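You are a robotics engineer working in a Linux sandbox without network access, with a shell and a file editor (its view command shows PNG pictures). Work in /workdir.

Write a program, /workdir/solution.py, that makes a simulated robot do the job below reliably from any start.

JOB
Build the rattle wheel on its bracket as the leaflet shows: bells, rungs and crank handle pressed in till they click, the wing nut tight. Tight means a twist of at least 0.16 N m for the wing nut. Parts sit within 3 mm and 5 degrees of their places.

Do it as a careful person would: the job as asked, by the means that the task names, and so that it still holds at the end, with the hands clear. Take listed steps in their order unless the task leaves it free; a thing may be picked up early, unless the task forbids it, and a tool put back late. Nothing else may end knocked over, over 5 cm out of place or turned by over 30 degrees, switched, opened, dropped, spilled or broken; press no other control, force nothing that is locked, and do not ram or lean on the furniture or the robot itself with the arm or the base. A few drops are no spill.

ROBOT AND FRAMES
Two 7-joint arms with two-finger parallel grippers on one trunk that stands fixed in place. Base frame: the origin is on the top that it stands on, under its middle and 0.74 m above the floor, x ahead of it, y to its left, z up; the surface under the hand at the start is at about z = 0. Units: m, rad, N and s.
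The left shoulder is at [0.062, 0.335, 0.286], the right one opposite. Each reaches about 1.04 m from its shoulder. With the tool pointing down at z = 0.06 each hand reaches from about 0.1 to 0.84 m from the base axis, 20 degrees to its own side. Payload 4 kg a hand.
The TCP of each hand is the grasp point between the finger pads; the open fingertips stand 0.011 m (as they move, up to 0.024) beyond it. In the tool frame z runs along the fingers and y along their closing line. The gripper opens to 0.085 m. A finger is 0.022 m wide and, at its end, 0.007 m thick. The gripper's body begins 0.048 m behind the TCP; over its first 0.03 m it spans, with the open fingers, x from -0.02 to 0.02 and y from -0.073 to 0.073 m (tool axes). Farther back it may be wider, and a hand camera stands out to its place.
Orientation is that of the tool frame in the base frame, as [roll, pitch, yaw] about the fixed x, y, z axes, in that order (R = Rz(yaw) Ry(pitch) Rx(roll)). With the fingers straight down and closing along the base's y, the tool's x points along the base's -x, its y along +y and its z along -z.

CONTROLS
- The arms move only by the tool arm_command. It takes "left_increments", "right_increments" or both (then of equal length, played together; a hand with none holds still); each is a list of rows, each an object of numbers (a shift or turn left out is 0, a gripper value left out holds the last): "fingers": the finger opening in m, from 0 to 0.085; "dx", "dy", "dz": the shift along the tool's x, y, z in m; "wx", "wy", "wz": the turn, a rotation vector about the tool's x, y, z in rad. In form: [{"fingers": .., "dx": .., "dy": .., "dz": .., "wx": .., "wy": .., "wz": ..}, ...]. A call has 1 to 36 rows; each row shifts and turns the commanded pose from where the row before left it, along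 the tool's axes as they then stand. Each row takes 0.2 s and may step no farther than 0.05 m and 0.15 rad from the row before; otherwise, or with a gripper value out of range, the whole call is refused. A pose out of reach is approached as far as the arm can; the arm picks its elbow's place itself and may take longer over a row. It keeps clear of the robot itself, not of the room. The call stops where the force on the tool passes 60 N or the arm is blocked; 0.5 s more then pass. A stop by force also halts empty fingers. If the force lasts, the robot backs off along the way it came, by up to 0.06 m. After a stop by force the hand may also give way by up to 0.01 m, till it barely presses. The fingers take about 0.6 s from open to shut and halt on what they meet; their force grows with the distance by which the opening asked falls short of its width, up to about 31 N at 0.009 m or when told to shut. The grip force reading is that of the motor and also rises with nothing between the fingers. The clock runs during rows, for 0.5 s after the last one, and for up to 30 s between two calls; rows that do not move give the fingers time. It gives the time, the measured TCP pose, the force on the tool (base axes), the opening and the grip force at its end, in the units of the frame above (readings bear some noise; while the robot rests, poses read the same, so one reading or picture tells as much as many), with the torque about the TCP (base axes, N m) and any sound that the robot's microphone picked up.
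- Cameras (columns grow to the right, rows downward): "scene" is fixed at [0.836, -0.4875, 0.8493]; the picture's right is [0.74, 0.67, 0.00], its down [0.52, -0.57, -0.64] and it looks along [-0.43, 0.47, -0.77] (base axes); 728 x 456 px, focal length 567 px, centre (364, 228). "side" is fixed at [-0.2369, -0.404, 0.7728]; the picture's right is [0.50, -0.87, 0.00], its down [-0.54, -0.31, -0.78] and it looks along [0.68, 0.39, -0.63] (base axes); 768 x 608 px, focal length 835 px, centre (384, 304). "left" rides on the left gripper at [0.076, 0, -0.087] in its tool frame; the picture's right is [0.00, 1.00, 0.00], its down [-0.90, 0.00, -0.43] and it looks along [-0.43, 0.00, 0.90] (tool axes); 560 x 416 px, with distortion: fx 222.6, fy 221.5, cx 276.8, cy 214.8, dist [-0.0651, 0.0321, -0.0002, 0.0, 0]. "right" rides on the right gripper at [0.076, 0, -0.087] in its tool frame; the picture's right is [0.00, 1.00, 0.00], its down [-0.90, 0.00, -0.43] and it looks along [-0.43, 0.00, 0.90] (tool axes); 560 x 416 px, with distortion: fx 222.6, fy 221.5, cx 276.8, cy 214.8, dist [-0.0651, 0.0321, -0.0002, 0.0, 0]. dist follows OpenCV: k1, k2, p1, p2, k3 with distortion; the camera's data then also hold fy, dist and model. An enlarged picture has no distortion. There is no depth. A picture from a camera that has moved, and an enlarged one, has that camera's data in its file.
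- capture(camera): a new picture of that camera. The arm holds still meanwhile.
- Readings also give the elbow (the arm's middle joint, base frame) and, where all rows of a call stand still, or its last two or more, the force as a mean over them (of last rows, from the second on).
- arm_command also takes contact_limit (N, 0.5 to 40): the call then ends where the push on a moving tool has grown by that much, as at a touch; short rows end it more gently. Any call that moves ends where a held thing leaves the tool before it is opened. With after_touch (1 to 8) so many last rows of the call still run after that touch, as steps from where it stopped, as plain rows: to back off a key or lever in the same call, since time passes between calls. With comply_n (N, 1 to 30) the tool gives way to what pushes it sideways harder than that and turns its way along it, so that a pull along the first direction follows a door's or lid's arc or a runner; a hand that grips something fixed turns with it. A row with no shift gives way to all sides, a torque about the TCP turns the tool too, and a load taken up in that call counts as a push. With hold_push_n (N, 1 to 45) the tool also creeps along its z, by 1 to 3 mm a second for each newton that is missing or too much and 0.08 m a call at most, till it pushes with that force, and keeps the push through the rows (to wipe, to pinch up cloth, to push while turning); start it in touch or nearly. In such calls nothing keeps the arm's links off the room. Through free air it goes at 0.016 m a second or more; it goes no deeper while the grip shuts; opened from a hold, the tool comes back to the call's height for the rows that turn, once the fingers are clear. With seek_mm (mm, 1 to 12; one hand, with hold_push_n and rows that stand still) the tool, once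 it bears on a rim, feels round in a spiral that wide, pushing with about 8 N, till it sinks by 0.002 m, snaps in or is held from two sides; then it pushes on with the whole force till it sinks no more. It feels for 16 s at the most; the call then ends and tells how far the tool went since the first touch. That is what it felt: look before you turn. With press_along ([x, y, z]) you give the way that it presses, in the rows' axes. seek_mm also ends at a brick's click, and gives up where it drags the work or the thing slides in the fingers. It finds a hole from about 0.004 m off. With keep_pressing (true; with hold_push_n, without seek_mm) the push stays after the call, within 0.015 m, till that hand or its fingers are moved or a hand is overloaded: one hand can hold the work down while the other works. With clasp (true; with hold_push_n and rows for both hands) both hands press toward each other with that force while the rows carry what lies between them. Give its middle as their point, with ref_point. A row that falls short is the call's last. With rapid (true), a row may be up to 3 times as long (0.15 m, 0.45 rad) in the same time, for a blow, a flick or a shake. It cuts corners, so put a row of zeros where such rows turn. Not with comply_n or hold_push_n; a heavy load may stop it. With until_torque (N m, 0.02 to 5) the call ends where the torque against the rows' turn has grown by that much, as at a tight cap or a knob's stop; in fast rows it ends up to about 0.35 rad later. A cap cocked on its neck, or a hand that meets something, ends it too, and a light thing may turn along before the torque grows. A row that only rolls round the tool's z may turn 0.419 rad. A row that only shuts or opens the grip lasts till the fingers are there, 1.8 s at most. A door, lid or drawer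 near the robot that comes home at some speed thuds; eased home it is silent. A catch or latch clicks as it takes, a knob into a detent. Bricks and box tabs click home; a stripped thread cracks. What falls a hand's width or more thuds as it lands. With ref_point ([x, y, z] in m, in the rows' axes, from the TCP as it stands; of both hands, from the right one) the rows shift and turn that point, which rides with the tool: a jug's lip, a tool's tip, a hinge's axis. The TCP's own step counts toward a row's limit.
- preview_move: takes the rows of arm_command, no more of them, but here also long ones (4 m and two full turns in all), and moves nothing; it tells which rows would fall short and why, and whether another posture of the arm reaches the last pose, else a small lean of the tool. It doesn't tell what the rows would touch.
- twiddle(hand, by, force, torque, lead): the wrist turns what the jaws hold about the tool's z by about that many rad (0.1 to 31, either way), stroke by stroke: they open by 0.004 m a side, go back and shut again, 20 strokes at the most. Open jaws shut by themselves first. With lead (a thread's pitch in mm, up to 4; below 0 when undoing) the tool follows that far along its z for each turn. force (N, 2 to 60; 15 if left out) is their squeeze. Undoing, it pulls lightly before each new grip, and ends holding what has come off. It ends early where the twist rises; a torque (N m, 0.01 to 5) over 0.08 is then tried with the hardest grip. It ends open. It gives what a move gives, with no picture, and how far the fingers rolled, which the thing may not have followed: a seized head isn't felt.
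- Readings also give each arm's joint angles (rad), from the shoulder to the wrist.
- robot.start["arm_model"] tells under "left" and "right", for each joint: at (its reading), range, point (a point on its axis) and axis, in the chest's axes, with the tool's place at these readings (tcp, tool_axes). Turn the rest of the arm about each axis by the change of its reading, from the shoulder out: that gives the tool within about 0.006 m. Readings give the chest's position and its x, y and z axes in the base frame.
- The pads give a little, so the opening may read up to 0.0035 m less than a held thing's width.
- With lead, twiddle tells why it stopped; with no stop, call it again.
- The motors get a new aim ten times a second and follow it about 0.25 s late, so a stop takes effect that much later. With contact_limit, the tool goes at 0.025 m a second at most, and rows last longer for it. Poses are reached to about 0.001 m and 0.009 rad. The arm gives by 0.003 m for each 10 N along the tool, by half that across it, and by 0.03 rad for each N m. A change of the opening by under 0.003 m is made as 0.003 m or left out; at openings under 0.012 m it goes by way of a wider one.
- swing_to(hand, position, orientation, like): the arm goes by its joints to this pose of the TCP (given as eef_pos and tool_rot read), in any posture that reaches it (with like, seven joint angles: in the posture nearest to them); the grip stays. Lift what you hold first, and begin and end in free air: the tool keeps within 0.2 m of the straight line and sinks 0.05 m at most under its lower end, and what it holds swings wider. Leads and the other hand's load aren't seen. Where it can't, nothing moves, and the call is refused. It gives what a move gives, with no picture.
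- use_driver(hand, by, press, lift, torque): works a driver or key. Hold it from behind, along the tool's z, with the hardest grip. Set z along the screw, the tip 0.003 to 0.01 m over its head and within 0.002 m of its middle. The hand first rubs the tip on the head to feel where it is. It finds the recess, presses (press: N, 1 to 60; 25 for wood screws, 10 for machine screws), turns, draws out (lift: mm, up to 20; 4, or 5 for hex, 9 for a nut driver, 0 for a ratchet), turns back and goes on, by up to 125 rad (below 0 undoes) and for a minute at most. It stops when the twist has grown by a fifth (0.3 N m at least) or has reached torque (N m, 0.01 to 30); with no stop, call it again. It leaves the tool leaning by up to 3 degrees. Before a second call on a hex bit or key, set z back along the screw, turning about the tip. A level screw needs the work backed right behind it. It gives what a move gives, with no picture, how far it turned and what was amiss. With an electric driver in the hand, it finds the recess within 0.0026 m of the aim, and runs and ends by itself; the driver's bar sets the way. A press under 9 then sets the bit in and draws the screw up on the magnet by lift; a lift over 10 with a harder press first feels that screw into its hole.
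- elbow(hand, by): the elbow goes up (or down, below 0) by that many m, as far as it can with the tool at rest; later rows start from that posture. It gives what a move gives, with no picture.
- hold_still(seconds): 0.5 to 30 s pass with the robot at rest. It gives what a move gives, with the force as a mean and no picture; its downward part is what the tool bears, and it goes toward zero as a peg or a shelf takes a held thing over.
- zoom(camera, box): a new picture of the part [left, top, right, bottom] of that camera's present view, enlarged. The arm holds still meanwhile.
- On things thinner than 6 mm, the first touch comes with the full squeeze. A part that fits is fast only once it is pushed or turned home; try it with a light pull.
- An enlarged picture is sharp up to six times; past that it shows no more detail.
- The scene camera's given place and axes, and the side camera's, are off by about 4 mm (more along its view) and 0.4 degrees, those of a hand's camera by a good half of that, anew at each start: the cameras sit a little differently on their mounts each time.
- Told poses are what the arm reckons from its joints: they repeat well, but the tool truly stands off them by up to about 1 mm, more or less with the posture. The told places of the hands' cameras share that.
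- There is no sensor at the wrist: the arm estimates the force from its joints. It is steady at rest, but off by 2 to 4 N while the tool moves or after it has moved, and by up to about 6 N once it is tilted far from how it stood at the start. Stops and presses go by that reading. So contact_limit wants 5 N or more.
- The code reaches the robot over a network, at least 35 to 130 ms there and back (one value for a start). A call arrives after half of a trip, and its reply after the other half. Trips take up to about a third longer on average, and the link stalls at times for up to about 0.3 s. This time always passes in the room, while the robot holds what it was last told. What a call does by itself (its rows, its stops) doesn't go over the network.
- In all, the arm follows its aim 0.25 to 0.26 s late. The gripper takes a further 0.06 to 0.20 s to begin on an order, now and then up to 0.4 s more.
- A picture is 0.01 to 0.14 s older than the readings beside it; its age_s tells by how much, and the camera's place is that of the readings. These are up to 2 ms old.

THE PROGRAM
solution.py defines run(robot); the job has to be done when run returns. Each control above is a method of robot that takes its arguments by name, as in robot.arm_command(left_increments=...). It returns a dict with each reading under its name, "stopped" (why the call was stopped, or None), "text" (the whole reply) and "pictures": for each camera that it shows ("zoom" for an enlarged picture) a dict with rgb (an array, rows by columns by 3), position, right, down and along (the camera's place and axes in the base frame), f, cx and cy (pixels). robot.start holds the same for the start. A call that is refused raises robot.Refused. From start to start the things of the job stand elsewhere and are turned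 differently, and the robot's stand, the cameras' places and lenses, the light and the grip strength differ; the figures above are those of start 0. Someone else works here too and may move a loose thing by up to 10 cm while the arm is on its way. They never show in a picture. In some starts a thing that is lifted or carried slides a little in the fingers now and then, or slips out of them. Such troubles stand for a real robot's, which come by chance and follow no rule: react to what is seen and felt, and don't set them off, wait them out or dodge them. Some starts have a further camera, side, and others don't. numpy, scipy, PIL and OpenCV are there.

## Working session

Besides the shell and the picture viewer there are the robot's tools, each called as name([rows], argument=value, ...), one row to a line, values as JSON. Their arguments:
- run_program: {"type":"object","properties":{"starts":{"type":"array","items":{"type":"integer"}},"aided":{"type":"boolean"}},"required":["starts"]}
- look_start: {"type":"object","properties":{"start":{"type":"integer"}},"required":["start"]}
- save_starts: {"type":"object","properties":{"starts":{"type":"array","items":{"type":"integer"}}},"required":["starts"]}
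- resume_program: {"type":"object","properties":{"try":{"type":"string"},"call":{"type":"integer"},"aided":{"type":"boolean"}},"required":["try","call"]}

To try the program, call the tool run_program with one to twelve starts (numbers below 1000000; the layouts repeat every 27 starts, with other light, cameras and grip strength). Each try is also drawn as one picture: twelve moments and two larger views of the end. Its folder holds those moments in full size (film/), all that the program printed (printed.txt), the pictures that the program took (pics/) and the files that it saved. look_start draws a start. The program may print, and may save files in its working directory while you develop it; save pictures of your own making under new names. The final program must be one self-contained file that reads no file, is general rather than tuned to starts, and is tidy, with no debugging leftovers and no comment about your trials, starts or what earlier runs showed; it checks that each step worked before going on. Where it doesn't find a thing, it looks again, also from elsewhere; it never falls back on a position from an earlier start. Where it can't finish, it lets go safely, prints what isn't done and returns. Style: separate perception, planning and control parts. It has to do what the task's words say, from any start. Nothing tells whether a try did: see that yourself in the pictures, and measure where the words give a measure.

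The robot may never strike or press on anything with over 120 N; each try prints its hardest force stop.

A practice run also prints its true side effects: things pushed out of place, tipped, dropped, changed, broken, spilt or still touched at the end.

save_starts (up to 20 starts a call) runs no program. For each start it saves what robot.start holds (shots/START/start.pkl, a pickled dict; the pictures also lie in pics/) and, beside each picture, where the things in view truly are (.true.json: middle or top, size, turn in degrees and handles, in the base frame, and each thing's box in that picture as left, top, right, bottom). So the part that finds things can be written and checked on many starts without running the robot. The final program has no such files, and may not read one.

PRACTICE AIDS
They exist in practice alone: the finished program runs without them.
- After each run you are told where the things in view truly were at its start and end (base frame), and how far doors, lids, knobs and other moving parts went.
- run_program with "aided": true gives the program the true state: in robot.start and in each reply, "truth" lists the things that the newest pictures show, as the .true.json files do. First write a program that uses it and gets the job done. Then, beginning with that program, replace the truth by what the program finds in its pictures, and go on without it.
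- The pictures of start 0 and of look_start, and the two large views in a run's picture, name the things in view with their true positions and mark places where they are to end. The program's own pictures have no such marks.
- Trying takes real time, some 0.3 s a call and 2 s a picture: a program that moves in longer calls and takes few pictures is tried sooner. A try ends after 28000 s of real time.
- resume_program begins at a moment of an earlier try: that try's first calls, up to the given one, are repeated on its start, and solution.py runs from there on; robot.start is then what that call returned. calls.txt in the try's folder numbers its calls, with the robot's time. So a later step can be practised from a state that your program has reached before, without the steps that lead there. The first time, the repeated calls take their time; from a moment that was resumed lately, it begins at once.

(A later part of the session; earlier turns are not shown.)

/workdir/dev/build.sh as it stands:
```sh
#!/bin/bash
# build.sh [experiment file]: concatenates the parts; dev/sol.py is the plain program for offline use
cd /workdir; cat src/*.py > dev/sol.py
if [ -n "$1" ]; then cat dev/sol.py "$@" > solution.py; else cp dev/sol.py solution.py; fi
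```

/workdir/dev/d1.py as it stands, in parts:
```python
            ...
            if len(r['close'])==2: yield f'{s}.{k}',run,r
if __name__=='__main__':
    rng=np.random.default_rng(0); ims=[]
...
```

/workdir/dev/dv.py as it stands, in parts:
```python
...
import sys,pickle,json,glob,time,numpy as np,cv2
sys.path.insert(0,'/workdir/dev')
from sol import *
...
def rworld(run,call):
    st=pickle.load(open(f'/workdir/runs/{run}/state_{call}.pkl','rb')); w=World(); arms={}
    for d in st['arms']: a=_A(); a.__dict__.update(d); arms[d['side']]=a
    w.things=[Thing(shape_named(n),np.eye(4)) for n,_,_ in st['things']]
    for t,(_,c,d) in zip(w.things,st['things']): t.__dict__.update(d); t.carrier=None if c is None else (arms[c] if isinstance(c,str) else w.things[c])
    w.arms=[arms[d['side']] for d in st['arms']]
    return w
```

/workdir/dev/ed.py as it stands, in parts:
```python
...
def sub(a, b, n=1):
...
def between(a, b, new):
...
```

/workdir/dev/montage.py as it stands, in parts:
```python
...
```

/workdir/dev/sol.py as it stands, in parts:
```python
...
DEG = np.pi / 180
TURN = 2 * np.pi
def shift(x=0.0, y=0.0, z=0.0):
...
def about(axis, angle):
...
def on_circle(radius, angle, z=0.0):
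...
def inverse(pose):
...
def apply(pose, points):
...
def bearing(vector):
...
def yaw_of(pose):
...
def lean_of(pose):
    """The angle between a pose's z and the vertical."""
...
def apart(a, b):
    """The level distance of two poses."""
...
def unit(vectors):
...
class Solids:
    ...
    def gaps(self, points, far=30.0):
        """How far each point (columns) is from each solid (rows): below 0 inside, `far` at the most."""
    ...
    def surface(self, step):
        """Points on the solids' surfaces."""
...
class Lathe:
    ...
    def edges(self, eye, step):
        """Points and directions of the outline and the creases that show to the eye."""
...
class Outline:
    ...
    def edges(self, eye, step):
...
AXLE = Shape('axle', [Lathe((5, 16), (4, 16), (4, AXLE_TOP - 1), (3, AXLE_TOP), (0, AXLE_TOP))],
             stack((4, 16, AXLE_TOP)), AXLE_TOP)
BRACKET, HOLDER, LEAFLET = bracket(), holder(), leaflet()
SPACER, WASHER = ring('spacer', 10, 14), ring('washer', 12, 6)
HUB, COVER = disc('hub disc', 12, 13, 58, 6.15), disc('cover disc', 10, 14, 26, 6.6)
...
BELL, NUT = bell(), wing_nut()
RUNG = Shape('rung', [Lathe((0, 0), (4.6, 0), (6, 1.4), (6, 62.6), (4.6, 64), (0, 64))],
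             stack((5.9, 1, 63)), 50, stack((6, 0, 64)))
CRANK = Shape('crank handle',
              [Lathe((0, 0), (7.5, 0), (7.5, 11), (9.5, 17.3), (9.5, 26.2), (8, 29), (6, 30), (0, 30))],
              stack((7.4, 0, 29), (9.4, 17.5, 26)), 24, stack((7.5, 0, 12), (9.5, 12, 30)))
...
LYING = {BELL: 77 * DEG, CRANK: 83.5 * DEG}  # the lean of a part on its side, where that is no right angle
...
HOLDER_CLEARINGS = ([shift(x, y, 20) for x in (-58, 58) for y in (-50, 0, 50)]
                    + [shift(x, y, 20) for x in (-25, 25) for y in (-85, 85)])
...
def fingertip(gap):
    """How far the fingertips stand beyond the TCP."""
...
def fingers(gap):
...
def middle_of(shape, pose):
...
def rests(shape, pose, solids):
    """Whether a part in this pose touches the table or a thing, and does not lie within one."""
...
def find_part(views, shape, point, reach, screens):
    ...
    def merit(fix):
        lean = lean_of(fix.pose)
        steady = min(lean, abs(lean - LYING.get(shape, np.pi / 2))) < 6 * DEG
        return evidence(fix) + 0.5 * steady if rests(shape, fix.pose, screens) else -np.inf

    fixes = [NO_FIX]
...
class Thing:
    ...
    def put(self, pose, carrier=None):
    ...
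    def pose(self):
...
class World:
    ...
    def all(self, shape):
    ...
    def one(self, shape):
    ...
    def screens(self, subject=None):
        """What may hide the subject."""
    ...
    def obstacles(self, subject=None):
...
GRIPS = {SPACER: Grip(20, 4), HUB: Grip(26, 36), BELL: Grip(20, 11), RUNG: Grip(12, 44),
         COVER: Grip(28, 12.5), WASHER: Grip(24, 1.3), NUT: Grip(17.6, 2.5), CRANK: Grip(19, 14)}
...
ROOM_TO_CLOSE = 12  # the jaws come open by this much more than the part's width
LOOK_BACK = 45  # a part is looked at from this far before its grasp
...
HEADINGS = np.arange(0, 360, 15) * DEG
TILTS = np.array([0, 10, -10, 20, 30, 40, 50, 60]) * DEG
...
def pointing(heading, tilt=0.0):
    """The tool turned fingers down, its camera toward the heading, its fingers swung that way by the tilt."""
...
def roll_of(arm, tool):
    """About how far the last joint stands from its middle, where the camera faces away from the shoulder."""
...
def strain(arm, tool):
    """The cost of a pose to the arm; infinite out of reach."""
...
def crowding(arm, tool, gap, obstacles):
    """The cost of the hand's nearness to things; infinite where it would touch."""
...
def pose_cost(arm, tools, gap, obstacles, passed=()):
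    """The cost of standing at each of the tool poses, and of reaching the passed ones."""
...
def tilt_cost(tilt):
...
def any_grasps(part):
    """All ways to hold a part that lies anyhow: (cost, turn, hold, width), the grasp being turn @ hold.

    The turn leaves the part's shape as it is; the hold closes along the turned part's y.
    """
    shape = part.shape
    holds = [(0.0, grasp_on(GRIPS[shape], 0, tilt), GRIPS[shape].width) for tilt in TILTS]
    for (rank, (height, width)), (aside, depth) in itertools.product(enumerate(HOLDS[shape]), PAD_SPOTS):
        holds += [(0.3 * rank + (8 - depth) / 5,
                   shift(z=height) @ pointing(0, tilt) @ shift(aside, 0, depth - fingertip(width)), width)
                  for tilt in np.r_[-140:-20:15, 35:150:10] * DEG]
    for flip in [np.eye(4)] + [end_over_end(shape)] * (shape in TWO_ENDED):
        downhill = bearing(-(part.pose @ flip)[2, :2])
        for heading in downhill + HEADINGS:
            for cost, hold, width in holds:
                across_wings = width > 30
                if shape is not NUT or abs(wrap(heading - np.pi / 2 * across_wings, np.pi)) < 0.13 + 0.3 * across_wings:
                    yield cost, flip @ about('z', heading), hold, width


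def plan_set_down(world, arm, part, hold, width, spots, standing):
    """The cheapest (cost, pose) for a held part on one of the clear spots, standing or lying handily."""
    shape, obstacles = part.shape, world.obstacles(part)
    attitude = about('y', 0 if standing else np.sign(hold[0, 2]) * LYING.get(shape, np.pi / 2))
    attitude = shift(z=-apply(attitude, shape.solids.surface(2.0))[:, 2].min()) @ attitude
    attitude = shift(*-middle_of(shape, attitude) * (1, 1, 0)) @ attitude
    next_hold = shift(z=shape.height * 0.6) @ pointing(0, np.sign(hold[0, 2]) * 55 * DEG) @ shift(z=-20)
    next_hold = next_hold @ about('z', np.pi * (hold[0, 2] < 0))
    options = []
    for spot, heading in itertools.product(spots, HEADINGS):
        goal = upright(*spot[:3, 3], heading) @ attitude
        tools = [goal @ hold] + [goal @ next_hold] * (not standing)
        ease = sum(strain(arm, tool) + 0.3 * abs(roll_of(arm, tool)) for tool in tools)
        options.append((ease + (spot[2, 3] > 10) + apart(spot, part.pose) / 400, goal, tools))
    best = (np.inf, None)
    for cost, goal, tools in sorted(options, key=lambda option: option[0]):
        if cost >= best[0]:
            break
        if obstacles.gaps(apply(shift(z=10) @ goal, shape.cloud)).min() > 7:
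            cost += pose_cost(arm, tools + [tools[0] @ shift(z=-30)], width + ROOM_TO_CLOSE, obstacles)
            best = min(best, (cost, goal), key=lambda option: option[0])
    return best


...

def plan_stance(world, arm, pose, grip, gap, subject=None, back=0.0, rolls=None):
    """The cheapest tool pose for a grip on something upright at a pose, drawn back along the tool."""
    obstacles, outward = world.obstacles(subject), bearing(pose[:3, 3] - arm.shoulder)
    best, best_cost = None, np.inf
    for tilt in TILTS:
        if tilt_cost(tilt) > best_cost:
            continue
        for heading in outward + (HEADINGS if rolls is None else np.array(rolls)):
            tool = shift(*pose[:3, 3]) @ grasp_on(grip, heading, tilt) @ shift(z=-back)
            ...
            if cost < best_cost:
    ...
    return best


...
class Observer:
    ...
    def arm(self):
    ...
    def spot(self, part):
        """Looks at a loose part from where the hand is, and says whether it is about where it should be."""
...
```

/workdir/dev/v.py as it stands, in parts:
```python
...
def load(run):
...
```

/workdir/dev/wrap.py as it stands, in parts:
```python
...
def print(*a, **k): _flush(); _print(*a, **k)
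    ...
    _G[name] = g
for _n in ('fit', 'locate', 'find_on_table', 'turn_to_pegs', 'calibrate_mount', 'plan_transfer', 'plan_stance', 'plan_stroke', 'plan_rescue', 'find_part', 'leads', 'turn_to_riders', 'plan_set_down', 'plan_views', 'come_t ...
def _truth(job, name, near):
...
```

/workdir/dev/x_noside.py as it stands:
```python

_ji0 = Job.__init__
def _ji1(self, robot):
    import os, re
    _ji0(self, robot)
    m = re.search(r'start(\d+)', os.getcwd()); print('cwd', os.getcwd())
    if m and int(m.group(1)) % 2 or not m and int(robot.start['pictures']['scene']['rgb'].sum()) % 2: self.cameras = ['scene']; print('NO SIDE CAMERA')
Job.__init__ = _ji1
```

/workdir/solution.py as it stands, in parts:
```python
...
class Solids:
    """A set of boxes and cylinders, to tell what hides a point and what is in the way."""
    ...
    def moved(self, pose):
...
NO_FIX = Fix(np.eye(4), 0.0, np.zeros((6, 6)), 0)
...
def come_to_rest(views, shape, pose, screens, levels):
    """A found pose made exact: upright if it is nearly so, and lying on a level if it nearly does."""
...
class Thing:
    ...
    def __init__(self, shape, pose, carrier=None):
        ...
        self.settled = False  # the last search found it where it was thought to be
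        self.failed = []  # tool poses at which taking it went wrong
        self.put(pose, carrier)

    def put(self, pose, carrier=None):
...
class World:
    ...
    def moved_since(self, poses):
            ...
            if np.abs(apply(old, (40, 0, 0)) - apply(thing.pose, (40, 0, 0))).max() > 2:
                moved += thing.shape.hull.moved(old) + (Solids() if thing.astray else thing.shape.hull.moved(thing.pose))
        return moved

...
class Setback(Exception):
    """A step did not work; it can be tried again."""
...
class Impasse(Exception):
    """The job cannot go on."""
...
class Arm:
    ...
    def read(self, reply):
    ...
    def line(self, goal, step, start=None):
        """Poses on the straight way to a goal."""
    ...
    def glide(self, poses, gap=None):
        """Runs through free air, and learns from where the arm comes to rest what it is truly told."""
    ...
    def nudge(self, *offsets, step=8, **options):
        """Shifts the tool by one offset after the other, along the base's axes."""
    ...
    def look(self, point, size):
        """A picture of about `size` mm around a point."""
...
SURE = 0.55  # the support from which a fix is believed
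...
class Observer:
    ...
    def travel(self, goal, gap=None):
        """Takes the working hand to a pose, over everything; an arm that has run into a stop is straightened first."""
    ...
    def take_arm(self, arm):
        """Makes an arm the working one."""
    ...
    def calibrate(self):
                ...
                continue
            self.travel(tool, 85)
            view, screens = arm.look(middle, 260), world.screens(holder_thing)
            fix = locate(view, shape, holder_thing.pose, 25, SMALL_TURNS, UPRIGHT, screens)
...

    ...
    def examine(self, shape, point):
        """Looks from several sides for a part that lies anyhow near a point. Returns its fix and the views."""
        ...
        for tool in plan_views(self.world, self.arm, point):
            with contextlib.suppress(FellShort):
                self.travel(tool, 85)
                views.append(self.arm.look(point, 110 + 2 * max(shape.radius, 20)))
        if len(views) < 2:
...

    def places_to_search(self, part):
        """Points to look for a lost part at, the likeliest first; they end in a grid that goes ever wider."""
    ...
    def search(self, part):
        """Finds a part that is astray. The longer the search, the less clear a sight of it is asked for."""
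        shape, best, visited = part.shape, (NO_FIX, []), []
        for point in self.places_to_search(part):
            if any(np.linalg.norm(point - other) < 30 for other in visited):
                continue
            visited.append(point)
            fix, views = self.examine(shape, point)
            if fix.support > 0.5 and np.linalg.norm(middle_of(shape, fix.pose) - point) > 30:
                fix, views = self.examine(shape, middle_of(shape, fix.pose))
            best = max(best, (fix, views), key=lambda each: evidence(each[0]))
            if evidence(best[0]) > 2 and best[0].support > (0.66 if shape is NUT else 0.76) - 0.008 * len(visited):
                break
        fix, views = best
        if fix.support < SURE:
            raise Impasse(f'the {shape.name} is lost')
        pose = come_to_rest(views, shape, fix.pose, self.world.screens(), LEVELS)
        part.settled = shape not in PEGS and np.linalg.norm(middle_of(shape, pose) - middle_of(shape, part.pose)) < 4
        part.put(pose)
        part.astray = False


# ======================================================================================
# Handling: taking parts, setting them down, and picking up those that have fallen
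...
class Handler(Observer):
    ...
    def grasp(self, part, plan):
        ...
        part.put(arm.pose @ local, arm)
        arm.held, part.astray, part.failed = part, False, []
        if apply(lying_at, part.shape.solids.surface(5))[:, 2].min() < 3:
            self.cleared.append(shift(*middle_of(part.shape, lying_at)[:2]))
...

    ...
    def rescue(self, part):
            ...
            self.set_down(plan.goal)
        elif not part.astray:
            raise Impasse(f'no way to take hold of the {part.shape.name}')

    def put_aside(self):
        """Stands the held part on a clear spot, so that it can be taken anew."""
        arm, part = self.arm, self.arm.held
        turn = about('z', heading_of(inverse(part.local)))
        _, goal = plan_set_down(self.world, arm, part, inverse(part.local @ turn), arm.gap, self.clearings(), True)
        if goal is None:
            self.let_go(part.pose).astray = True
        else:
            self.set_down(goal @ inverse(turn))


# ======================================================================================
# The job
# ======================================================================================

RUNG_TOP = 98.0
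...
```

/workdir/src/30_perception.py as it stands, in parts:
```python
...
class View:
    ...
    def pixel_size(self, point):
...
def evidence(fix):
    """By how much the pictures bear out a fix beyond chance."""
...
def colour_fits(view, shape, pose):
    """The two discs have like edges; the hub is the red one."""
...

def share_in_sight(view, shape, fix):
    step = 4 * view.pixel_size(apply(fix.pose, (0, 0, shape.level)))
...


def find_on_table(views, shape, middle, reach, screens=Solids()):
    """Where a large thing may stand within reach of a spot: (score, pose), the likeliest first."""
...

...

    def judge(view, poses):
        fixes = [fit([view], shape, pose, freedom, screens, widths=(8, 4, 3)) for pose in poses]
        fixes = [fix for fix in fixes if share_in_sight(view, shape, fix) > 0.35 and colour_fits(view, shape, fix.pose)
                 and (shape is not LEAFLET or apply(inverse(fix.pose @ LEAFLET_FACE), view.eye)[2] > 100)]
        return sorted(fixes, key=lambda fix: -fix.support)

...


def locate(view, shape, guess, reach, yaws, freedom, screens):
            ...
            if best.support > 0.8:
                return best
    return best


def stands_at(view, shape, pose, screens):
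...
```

View /workdir/tmp/a.png

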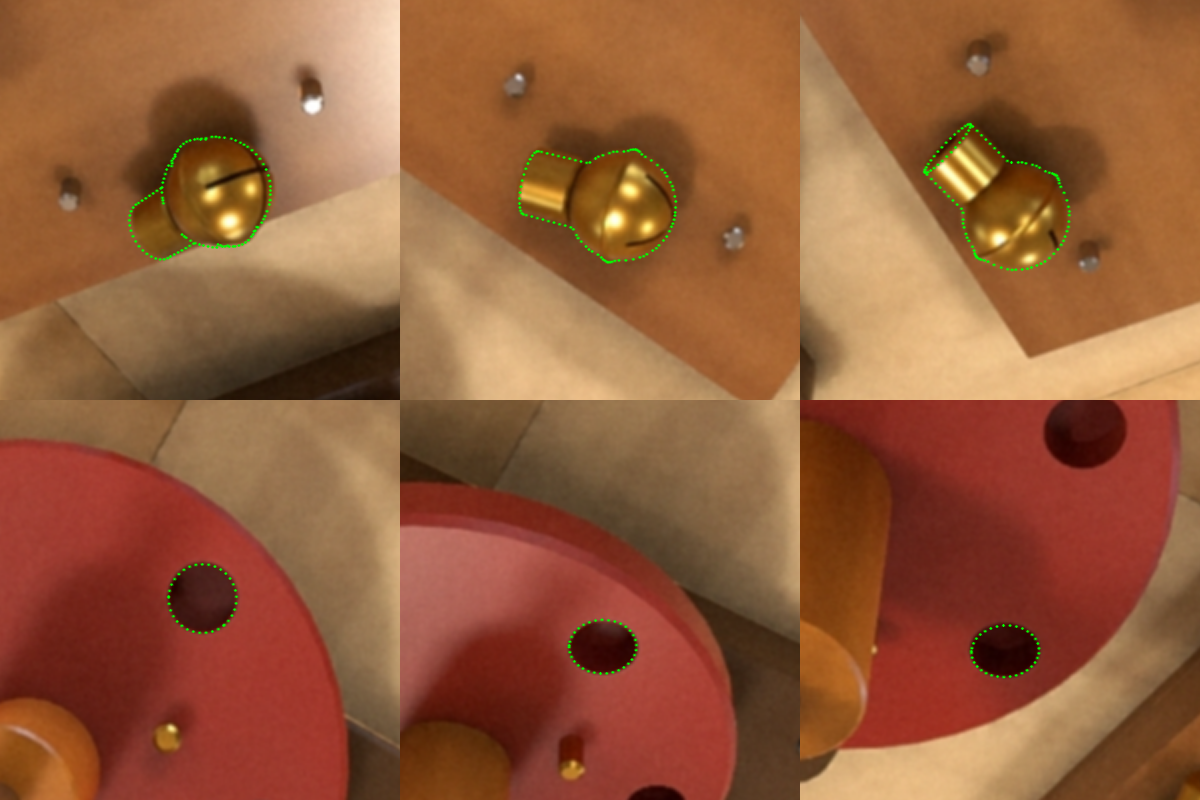

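```bash
cd /workdir; cat > tmp/e.py <<'E'
import sys; sys.path.insert(0,'/workdir/dev')
from ed import *
between("def share_in_sight(","def find_on_table","""def share_in_sight(views, shape, fix):
    steps = [4 * view.pixel_size(apply(fix.pose, (0, 0, shape.level))) for view in views]
    return fix.count / max(sum(len(shape.edges(fix.pose, view.eye, step)[0]) for view, step in zip(views, steps)), 1)


""")
sub("""        fixes = [fix for fix in fixes if share_in_sight(view, shape, fix) > 0.35 and colour_fits(view, shape, fix.pose)
                 and (""","""        fixes = [fix for fix in fixes
                 if share_in_sight([view], shape, fix) > 0.35 and colour_fits(view, shape, fix.pose)
                 and (""")
sub("share_in_sight(view, shape, fix) > 0.3 ","share_in_sight([view], shape, fix) > 0.3 ")
sub("""        return evidence(fix) + 0.5 * steady if rests(shape, fix.pose, screens) else -np.inf
""","""        plausible = share_in_sight(views, shape, fix) > 0.33 and rests(shape, fix.pose, screens)
        return evidence(fix) + 0.5 * steady if plausible else -np.inf
""")
sub("""np.sign(hold[0, 2]) * 55 * DEG) @ shift(z=-20)""","""np.sign(hold[0, 2]) * 55 * DEG) @ shift(z=-28)""")
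between("""        tools = [goal @ hold] + [goal @ next_hold]""","""    return best


def plan_rescue""","""        ease = strain(arm, goal @ hold) + 0.3 * abs(roll_of(arm, goal @ hold))
        if not standing:
            ease += min(8, strain(arm, goal @ next_hold) + 0.3 * abs(roll_of(arm, goal @ next_hold)))
        options.append((ease + (spot[2, 3] > 10) + apart(spot, part.pose) / 400, goal))
    best, gap = (np.inf, None), width + ROOM_TO_CLOSE
    for cost, goal in sorted(options, key=lambda option: option[0]):
        if cost >= best[0]:
            break
        if obstacles.gaps(apply(shift(z=10) @ goal, shape.cloud)).min() > 7:
            cost += pose_cost(arm, [goal @ hold, goal @ hold @ shift(z=-30)], gap, obstacles)
            if not standing and cost < best[0]:
                cost += min(8, crowding(arm, goal @ next_hold, gap, obstacles) / 2)
            best = min(best, (cost, goal), key=lambda option: option[0])
""")
E
python tmp/e.py; dev/build.sh dev/wrap.py; cat > tmp/t.py <<'E'
import sys; sys.path.insert(0,'dev')
from dv import *
w=rworld('031_start37',332)
st=pickle.load(open('runs/031_start37/state_332.pkl','rb'))
part=w.things[st['part']]
spots=st['cleared']+[w.one(HOLDER).pose@s for s in HOLDER_CLEARINGS]+[shift(*middle_of(part.shape,part.pose)[:2])]
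for k in range(3):
    t=time.time(); r=plan_rescue(w,w.arms,part,spots); print(r.cost, r.arm.side, middle_of(RUNG,r.goal), lean_of(r.goal)/DEG, time.time()-t)
    part.put(r.goal)
    if lean_of(r.goal)<.1: break
E
python tmp/t.py; ls dev; ls runs | tr '\n' ' '
```

```text
11.535752166791427 right [ 712.23 -397.85    5.9 ] 90.00000000000001 16.336577653884888
4.741432272585932 right [ 772.07 -278.77   31.  ] 180.0 1.1698477268218994
0.08661370657605401 right [ 772.07 -278.77   31.  ] 180.0 0.9798431396484375
__pycache__
bak1
base.py
build.sh
chk1.py
chk2.py
d1.py
d2.py
dv.py
e1.py
e2.py
e3.py
ed.py
f1.py
f2.py
g1.py
g2.py
g3.py
g4.py
geo.py
hand.py
hops.py
hubp.pkl
k1.py
k2.py
lg
ln
m.py
ml.py
montage.py
sol.py
t1.py
t2.py
t3.py
t4.py
t5.py
t6.py
t7.py
t8.py
v.py
wrap.py
x1.py
x2.py
x3.py
x4.py
x5.py
x6.py
x7.py
x8.py
x_drop.py
x_noside.py
001_start0 003_start0 004_start0 005_start0 006_start0 007_start0 008_start0 009_start0 010_start0 011_start2 011_start4 012_start4 013_start4 014_start0 014_start1 014_start2 014_start3 014_start4 014_start5 015_start4 016_start4 017_start4 018_start4 019_start4 020_start4 021_start10 021_start11 021_start3 021_start5 021_start6 021_start7 021_start8 021_start9 022_start3 023_start9 024_start7 025_start7 026_start1 026_start10 026_start2 026_start7 027_start1 027_start10 027_start2 027_start7 028_start3 028_start7 030_start28 030_start29 030_start31 030_start32 030_start35 030_start36 031_start27 031_start35 031_start37 031_start38 
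```

```bash
cd /workdir; cat > dev/mc.py <<'E'
"mc.py seed n: how often a fallen part has no rescue plan"
from dv import *
import re
rng=np.random.default_rng(int(sys.argv[1]))
RUNS=['030_start28','030_start31','030_start32','030_start36','030_start29','031_start37']
def sample():
    while True:
        run=RUNS[rng.integers(len(RUNS))]
        fs=glob.glob(f'/workdir/runs/{run}/state_*.pkl'); call=int(fs[rng.integers(len(fs))].split('_')[-1][:-4])
        st=pickle.load(open(f'/workdir/runs/{run}/state_{call}.pkl','rb'))
        order=[None,SPACER,HUB,BELL,BELL]+[RUNG]*6+[COVER,None,WASHER,NUT,CRANK,None,None]
        sh=order[17-st['left']]
        if sh in (None,HUB,COVER): continue
        w=rworld(run,call); part=[t for t in w.all(sh) if not t.mounted][0]
        a,b=part.pose[:3,3],w.one(AXLE).pose[:3,3]; p=a+(b-a)*rng.uniform(0,1.2)+np.r_[rng.normal(0,55,2),0]
        lean=LYING.get(sh,np.pi/2) if sh not in (WASHER,NUT) else 0
        att=about('z',rng.uniform(0,TURN))@about('y',lean); skin=sh.solids.surface(3.)
        att=shift(*-middle_of(sh,att)*(1,1,0))@shift(z=-apply(att,skin)[:,2].min())@att
        sol=w.screens(part)
        for z in rng.permutation([0,0,0,20,42]):
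            P=shift(p[0],p[1],z+.3)@att
            if sol.gaps(apply(P,skin)).min()>-.1 and (z==0 or sol.gaps(np.array([[p[0],p[1],z-1.]])).min()<0): break
        else: continue
        if z==0 and lean:
            d=np.cross(P[:3,2],(0,0,1))*rng.choice([-1,1]); d=unit(d)
            for k in range(rng.integers(0,80)):
                if sol.gaps(apply(shift(*d)@P,skin)).min()<0: break
                P=shift(*d)@P
        part.put(P); return run,call,st,w,part
if __name__=='__main__':
  out=[]
  for i in range(int(sys.argv[2])):
    run,call,st,w,part=sample()
    spots=st.get('cleared',[])+[w.one(HOLDER).pose@s for s in HOLDER_CLEARINGS]+[shift(*middle_of(part.shape,part.pose)[:2])]*int(part.pose[2,3]<14)
    t=time.time(); r=plan_rescue(w,w.arms,part,spots); m=middle_of(part.shape,part.pose)
    print(run[-7:],call,part.shape.name[:5],'z%.0f'%m[2],'d_axle %.0f'%apart(shift(*m),w.one(AXLE).pose),'gap %.0f'%w.screens(part).gaps(apply(part.pose,part.shape.solids.surface(3.))).min() if m[2]<14 else '', 'NONE' if r is None else '%.1f %s'%(r.cost,'stand' if abs(r.goal[2,2])>.9 else 'lay'),'%.0fs'%(time.time()-t),flush=True)
    if r is None: out.append((run,call,w.things.index(part),part.pose))
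  pickle.dump(out,open(f'/workdir/tmp/mc{sys.argv[1]}.pkl','wb'))
E
cd dev; (timeout 560 python mc.py 1 45 > ../tmp/o1.txt & timeout 560 python mc.py 2 45 > ../tmp/o2.txt; wait); cat ../tmp/o1.txt ../tmp/o2.txt | wc -l; grep -h NONE ../tmp/o1.txt ../tmp/o2.txt; grep -c lay ../tmp/o1.txt ../tmp/o2.txt
```

```text
90
start36 17 space z10 d_axle 125 gap 1 NONE 2s
start32 54 bell z30 d_axle 121  NONE 11s
start32 119 rung z6 d_axle 85 gap 0 NONE 5s
start36 53 bell z10 d_axle 76 gap 0 NONE 2s
start37 77 bell z10 d_axle 75 gap 0 NONE 1s
start37 77 bell z10 d_axle 63 gap 0 NONE 1s
start31 356 washe z3 d_axle 147 gap 1 NONE 2s
start37 77 bell z30 d_axle 76  NONE 5s
start36 53 bell z30 d_axle 81  NONE 13s
start36 17 space z10 d_axle 68 gap 1 NONE 3s
start29 30 space z30 d_axle 150  NONE 9s
start32 119 rung z6 d_axle 64 gap 0 NONE 5s
start29 354 wing  z52 d_axle 40  NONE 4s
start37 276 rung z6 d_axle 90 gap 0 NONE 3s
start31 281 rung z6 d_axle 53 gap 1 NONE 6s
start32 87 bell z30 d_axle 194  NONE 10s
start29 203 rung z48 d_axle 44  NONE 71s
start36 313 rung z6 d_axle 157 gap 0 NONE 3s
../tmp/o1.txt:9
../tmp/o2.txt:11
```

```bash
cd /workdir; cat > tmp/e.py <<'E'
import sys; sys.path.insert(0,'/workdir/dev')
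from ed import *
sub("""    The turn leaves the part's shape as it is; the hold closes along the turned part's y.
""","""    The turn leaves the part's shape as it is; the hold closes along the turned part's y, or on its two ends.
""")
sub("""                  for tilt in np.r_[-140:-20:15, 35:150:10] * DEG]
""","""                  for tilt in np.r_[-140:-20:15, 0, 35:150:10] * DEG]
    if shape in (SPACER, BELL, RUNG, CRANK):
        lying = about('y', LYING.get(shape, np.pi / 2))
        span = apply(lying, shape.solids.surface(2.0))[:, 0]
        width = shape.height + (shape in LYING)
        middle = inverse(lying) @ shift((span.min() + span.max()) / 2, 0, middle_of(shape, lying)[2])
        holds += [(2 + (8 - depth) / 5, middle @ pointing(heading) @ shift(aside, 0, depth - fingertip(width)), width)
                  for aside, depth in PAD_SPOTS for heading in (np.pi / 2, -np.pi / 2)]
""")
sub("across_wings = width > 30\n","across_wings = width > GRIPS[NUT].width\n")
E
python tmp/e.py; dev/build.sh dev/wrap.py; cat > dev/mc2.py <<'E'
from dv import *
C=sum([pickle.load(open(f,'rb')) for f in sorted(glob.glob('/workdir/tmp/mc?.pkl'))],[])
for k,(run,call,i,pose) in enumerate(C):
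    if k%2!=int(sys.argv[1]): continue
    w=rworld(run,call); st=pickle.load(open(f'/workdir/runs/{run}/state_{call}.pkl','rb')); part=w.things[i]; part.put(pose)
    spots=st.get('cleared',[])+[w.one(HOLDER).pose@s for s in HOLDER_CLEARINGS]+[shift(*middle_of(part.shape,part.pose)[:2])]*int(part.pose[2,3]<14)
    t=time.time(); r=plan_rescue(w,w.arms,part,spots); m=middle_of(part.shape,part.pose)
    p=plan_push(w,w.arms,part) if r is None and 'plan_push' in globals() else 0
    print(k,run[-7:],call,part.shape.name[:5],'holder frame',np.round(apply(inverse(w.one(HOLDER).pose),m)),'bracket',np.round(apply(inverse(w.one(BRACKET).pose),m)), 'NONE' if r is None else '%.1f w%.0f'%(r.cost,r.width),'' if p==0 else 'nopush' if p is None else 'push %.1f %s'%(p[0],np.round(p[3])),'%.0fs'%(time.time()-t),flush=True)
E
cd dev; (python mc2.py 0 > ../tmp/o1.txt & python mc2.py 1 > ../tmp/o2.txt; wait); cat ../tmp/o1.txt ../tmp/o2.txt | sort -n
```

```text
0 start36 17 space holder frame [ -64. -113.   10.] bracket [-108.  -64.   10.] NONE  3s
1 start32 54 bell holder frame [-21.  76.  30.] bracket [-73. -97.  30.] NONE  11s
2 start32 119 rung holder frame [-12. 128.   6.] bracket [-22. -83.   6.] NONE  6s
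3 start36 53 bell holder frame [-161.   60.   10.] bracket [74. 14. 10.] NONE  2s
4 start37 77 bell holder frame [-151.   39.   10.] bracket [74. -7.  9.] NONE  1s
5 start37 77 bell holder frame [-178.  -88.   10.] bracket [-45.  45.   9.] NONE  1s
6 start31 356 washe holder frame [ -21. -113.    4.] bracket [ -77. -126.    4.] NONE  2s
7 start37 77 bell holder frame [-71. -12.  30.] bracket [  9. -76.  29.] NONE  5s
8 start36 53 bell holder frame [-65.  20.  30.] bracket [ 24. -77.  30.] NONE  14s
9 start36 17 space holder frame [-86. -55.  10.] bracket [-48. -48.  10.] NONE  4s
10 start29 30 space holder frame [-46. -49.  30.] bracket [-111. -102.   30.] 21.1 w14  30s
11 start32 119 rung holder frame [-14. 192.   6.] bracket [ 35. -54.   6.] NONE  5s
12 start29 354 wing  holder frame [-120.   37.   52.] bracket [-17. -37.  51.] NONE  3s
13 start37 276 rung holder frame [-82.  30.   6.] bracket [ 52. -73.   6.] NONE  3s
14 start31 281 rung holder frame [-95. -55.   6.] bracket [-26. -47.   7.] NONE  6s
15 start32 87 bell holder frame [-4.  3. 30.] bracket [-132. -142.   30.] NONE  11s
16 start29 203 rung holder frame [-116.   37.   48.] bracket [-18. -41.  48.] 15.0 w64  46s
17 start36 313 rung holder frame [-286.   43.    6.] bracket [ 70. 141.   6.] 13.4 w64  2s
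```

```bash
cd /workdir; cat > tmp/e.py <<'E'
import sys; sys.path.insert(0,'/workdir/dev')
from ed import *
sub("""def plan_stance(""","""def free_slides(world, part):
    \"\"\"The level shifts that a part can make, as (cost, shift); those that end in the open cost least.\"\"\"
    obstacles, middle = world.obstacles(part), middle_of(part.shape, part.pose)
    skin = apply(part.pose, part.shape.solids.surface(4))
    allowed = np.minimum(obstacles.gaps(skin).min(1), 0) - 2.5
    walls = [yaw_of(world.one(shape).pose) + angle for shape in (HOLDER, BRACKET) for angle in HEADINGS[::6]]
    for angle in np.r_[walls, HEADINGS]:
        for length in range(8, 130, 8):
            slide = on_circle(length, angle)[:3, 3]
            if (obstacles.gaps(skin + slide, 3).min(1) < allowed).any():
                break
            if length % 24 == 0:
                room = obstacles.gaps(middle + slide + [(0, 0, 20), (0, 0, 45), (0, 0, 70)], 60).min(0).mean()
                yield (60 - room) / 4 + length / 40, slide


def plan_push(world, arms, part):
    \"\"\"A stroke of the shut fingers that brings a part more into the open: (arm, first tool pose, shift), or None.\"\"\"
    obstacles, middle = world.obstacles(part), middle_of(part.shape, part.pose)
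    skin, tips = apply(part.pose, part.shape.solids.surface(4)), fingers(0).surface(4) - (0, 0, fingertip(0))
    options = []
    for (cost, slide), heading, tilt in itertools.product(free_slides(world, part), HEADINGS[::3], TILTS[[0, 2, 4, 6]]):
        way, hand = unit(slide), pointing(bearing(slide) + heading, tilt)
        points = apply(hand, tips)
        rise = skin[:, 2].min() + 1.5 - points[:, 2].min()
        back = (points[points[:, 2] + rise < skin[:, 2].max()] @ way).max() - ((skin - middle) @ way).min() + 3
        for aside in (0, 5, -5):
            tip = np.r_[(middle - back * way + aside * np.cross(way, (0, 0, 1)))[:2], rise]
            options += [(cost + tilt_cost(tilt) / 2 + abs(aside) / 10 + 6 * index, arm,
                         shift(*tip) @ hand @ shift(z=-fingertip(0)), slide) for index, arm in enumerate(arms)]
    for _, arm, tool, slide in sorted(options, key=lambda option: option[0]):
        tools = [tool, tool @ shift(z=-LOOK_BACK / 2), tool @ shift(z=-LOOK_BACK)]
        tools += [shift(*slide * share) @ tool for share in (1, 0.5, 0.25, 0.75)]
        if (all(np.isfinite(strain(arm, each)) for each in tools)
                and all(np.isfinite(crowding(arm, each, 0, obstacles)) for each in tools)):
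            return arm, tool, slide
    return None


def plan_stance(""")
E
python tmp/e.py; dev/build.sh dev/wrap.py; sed -i "s/'push %.1f %s'%(p\[0\],np.round(p\[3\]))/'push %s tilt %.0f'%(np.round(p[2]),180-lean_of(p[1])\/DEG)/; s/t=time.time(); r=plan_rescue(w,w.arms,part,spots); /t=time.time(); r=None; /" dev/mc2.py; cd dev; (timeout 550 python mc2.py 0 > ../tmp/o1.txt & timeout 550 python mc2.py 1 > ../tmp/o2.txt; wait); cat ../tmp/o1.txt ../tmp/o2.txt | sort -n
```

```text
0 start36 17 space holder frame [ -64. -113.   10.] bracket [-108.  -64.   10.] NONE push [ 85. -85.   0.] tilt 0 5s
1 start32 54 bell holder frame [-21.  76.  30.] bracket [-73. -97.  30.] NONE push [ -6. -23.   0.] tilt 30 15s
2 start32 119 rung holder frame [-12. 128.   6.] bracket [-22. -83.   6.] NONE push [51. 51.  0.] tilt 10 1s
3 start36 53 bell holder frame [-161.   60.   10.] bracket [74. 14. 10.] NONE nopush 47s
4 start37 77 bell holder frame [-151.   39.   10.] bracket [74. -7.  9.] NONE nopush 28s
5 start37 77 bell holder frame [-178.  -88.   10.] bracket [-45.  45.   9.] NONE push [-17. -17.   0.] tilt 10 9s
6 start31 356 washe holder frame [ -21. -113.    4.] bracket [ -77. -126.    4.] NONE push [-120.   -0.    0.] tilt 0 11s
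7 start37 77 bell holder frame [-71. -12.  30.] bracket [  9. -76.  29.] NONE push [ -60. -104.    0.] tilt 0 2s
8 start36 53 bell holder frame [-65.  20.  30.] bracket [ 24. -77.  30.] NONE push [  0. -24.   0.] tilt 10 11s
9 start36 17 space holder frame [-86. -55.  10.] bracket [-48. -48.  10.] NONE push [ 2. 24.  0.] tilt 10 3s
10 start29 30 space holder frame [-46. -49.  30.] bracket [-111. -102.   30.] NONE push [-70. -19.   0.] tilt 10 2s
11 start32 119 rung holder frame [-14. 192.   6.] bracket [ 35. -54.   6.] NONE push [ -0. -24.   0.] tilt 10 26s
12 start29 354 wing  holder frame [-120.   37.   52.] bracket [-17. -37.  51.] NONE push [-23.  -6.   0.] tilt 50 22s
13 start37 276 rung holder frame [-82.  30.   6.] bracket [ 52. -73.   6.] NONE nopush 8s
14 start31 281 rung holder frame [-95. -55.   6.] bracket [-26. -47.   7.] NONE push [  0. -24.   0.] tilt 10 10s
15 start32 87 bell holder frame [-4.  3. 30.] bracket [-132. -142.   30.] NONE push [-109.  -50.    0.] tilt 10 1s
16 start29 203 rung holder frame [-116.   37.   48.] bracket [-18. -41.  48.] NONE push [-10. -95.   0.] tilt 10 5s
17 start36 313 rung holder frame [-286.   43.    6.] bracket [ 70. 141.   6.] NONE push [ 25. -93.   0.] tilt 10 1s
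```

```bash
cd /workdir; cat > tmp/e.py <<'E'
import sys; sys.path.insert(0,'/workdir/dev')
from ed import *
sub("""    options = []
    for (cost, slide), heading, tilt in itertools.product(free_slides(world, part), HEADINGS[::3], TILTS[[0, 2, 4, 6]]):
""","""    options, tilts = [], np.array([0, -15, 20, 40, 58]) * DEG
    for (cost, slide), heading, tilt in itertools.product(free_slides(world, part), HEADINGS[::3], tilts):
""")
sub("""        elif not part.astray:
            raise Impasse(f'no way to take hold of the {part.shape.name}')
""","""        elif not part.astray:
            self.push_clear(part)

    def push_clear(self, part):
        \"\"\"Pushes a part that lies too cramped to be taken more into the open.\"\"\"
        plan = plan_push(self.world, self.arms, part)
        if plan is None:
            part.astray = True
            raise Setback(f'no way to get at the {part.shape.name}')
        arm, tool, slide = plan
        self.take_arm(arm)
        self.travel(tool @ shift(z=-LOOK_BACK), 0)
        part.astray = True
        if not arm.run(arm.line(tool, 5), contact_limit=8):
            arm.nudge(slide, contact_limit=8)
            part.put(shift(*(arm.pose - tool)[:2, 3]) @ part.pose)
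        arm.glide(arm.line(arm.aim @ shift(z=-LOOK_BACK), 10))
""")
sub("""        arm.held, part.astray, part.failed = part, False, []
""","""        arm.held, part.astray, part.failed, part.finds = part, False, [], []
""")
sub("""        self.failed = []  # tool poses at which taking it went wrong
""","""        self.failed = []  # tool poses at which taking it went wrong
        self.finds = []  # where searches have found it since it was last held
""")
between("""        shape, best, visited = part.shape, (NO_FIX, []), []""","""        pose = come_to_rest(""","""        shape, best, visited = part.shape, (NO_FIX, []), []

        def merit(fix):
            in_vain = sum(np.linalg.norm(middle_of(shape, fix.pose) - point) < 6 for point in part.finds)
            return evidence(fix) if in_vain < 2 else min(evidence(fix), 1.5)

        for point in self.places_to_search(part):
            if any(np.linalg.norm(point - other) < 30 for other in visited):
                continue
            visited.append(point)
            fix, views = self.examine(shape, point)
            if fix.support > 0.5 and np.linalg.norm(middle_of(shape, fix.pose) - point) > 30:
                fix, views = self.examine(shape, middle_of(shape, fix.pose))
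            best = max(best, (fix, views), key=lambda each: merit(each[0]))
            if merit(best[0]) > 3 - 0.03 * len(visited) and best[0].support > max(SURE, 0.66 - 0.008 * len(visited)):
                break
        fix, views = best
        if fix.support < SURE:
            raise Impasse(f'the {shape.name} is lost')
        part.finds.append(middle_of(shape, fix.pose))
""")
sub("""            self.travel(tool, 85)
            view, screens = arm.look(middle, 260)""","""            with contextlib.suppress(FellShort):
                self.travel(tool, 85)
            view, screens = arm.look(middle, 260)""")
sub("""                moved += thing.shape.hull.moved(old) + (Solids() if thing.astray else thing.shape.hull.moved(thing.pose))
""","""                moved = sum(map(thing.shape.hull.moved, [old] if thing.astray else [old, thing.pose]), moved)
""")
E
python tmp/e.py; sed -i "s/'plan_rescue', 'find_part'/'plan_rescue', 'plan_push', 'find_part'/" dev/wrap.py; dev/build.sh dev/x_noside.py dev/x_drop.py dev/wrap.py; awk 'length>120{print FILENAME": "FNR}' src/*.py; python -c "import ast;ast.parse(open('solution.py').read())"
```

```text
(no output)
```

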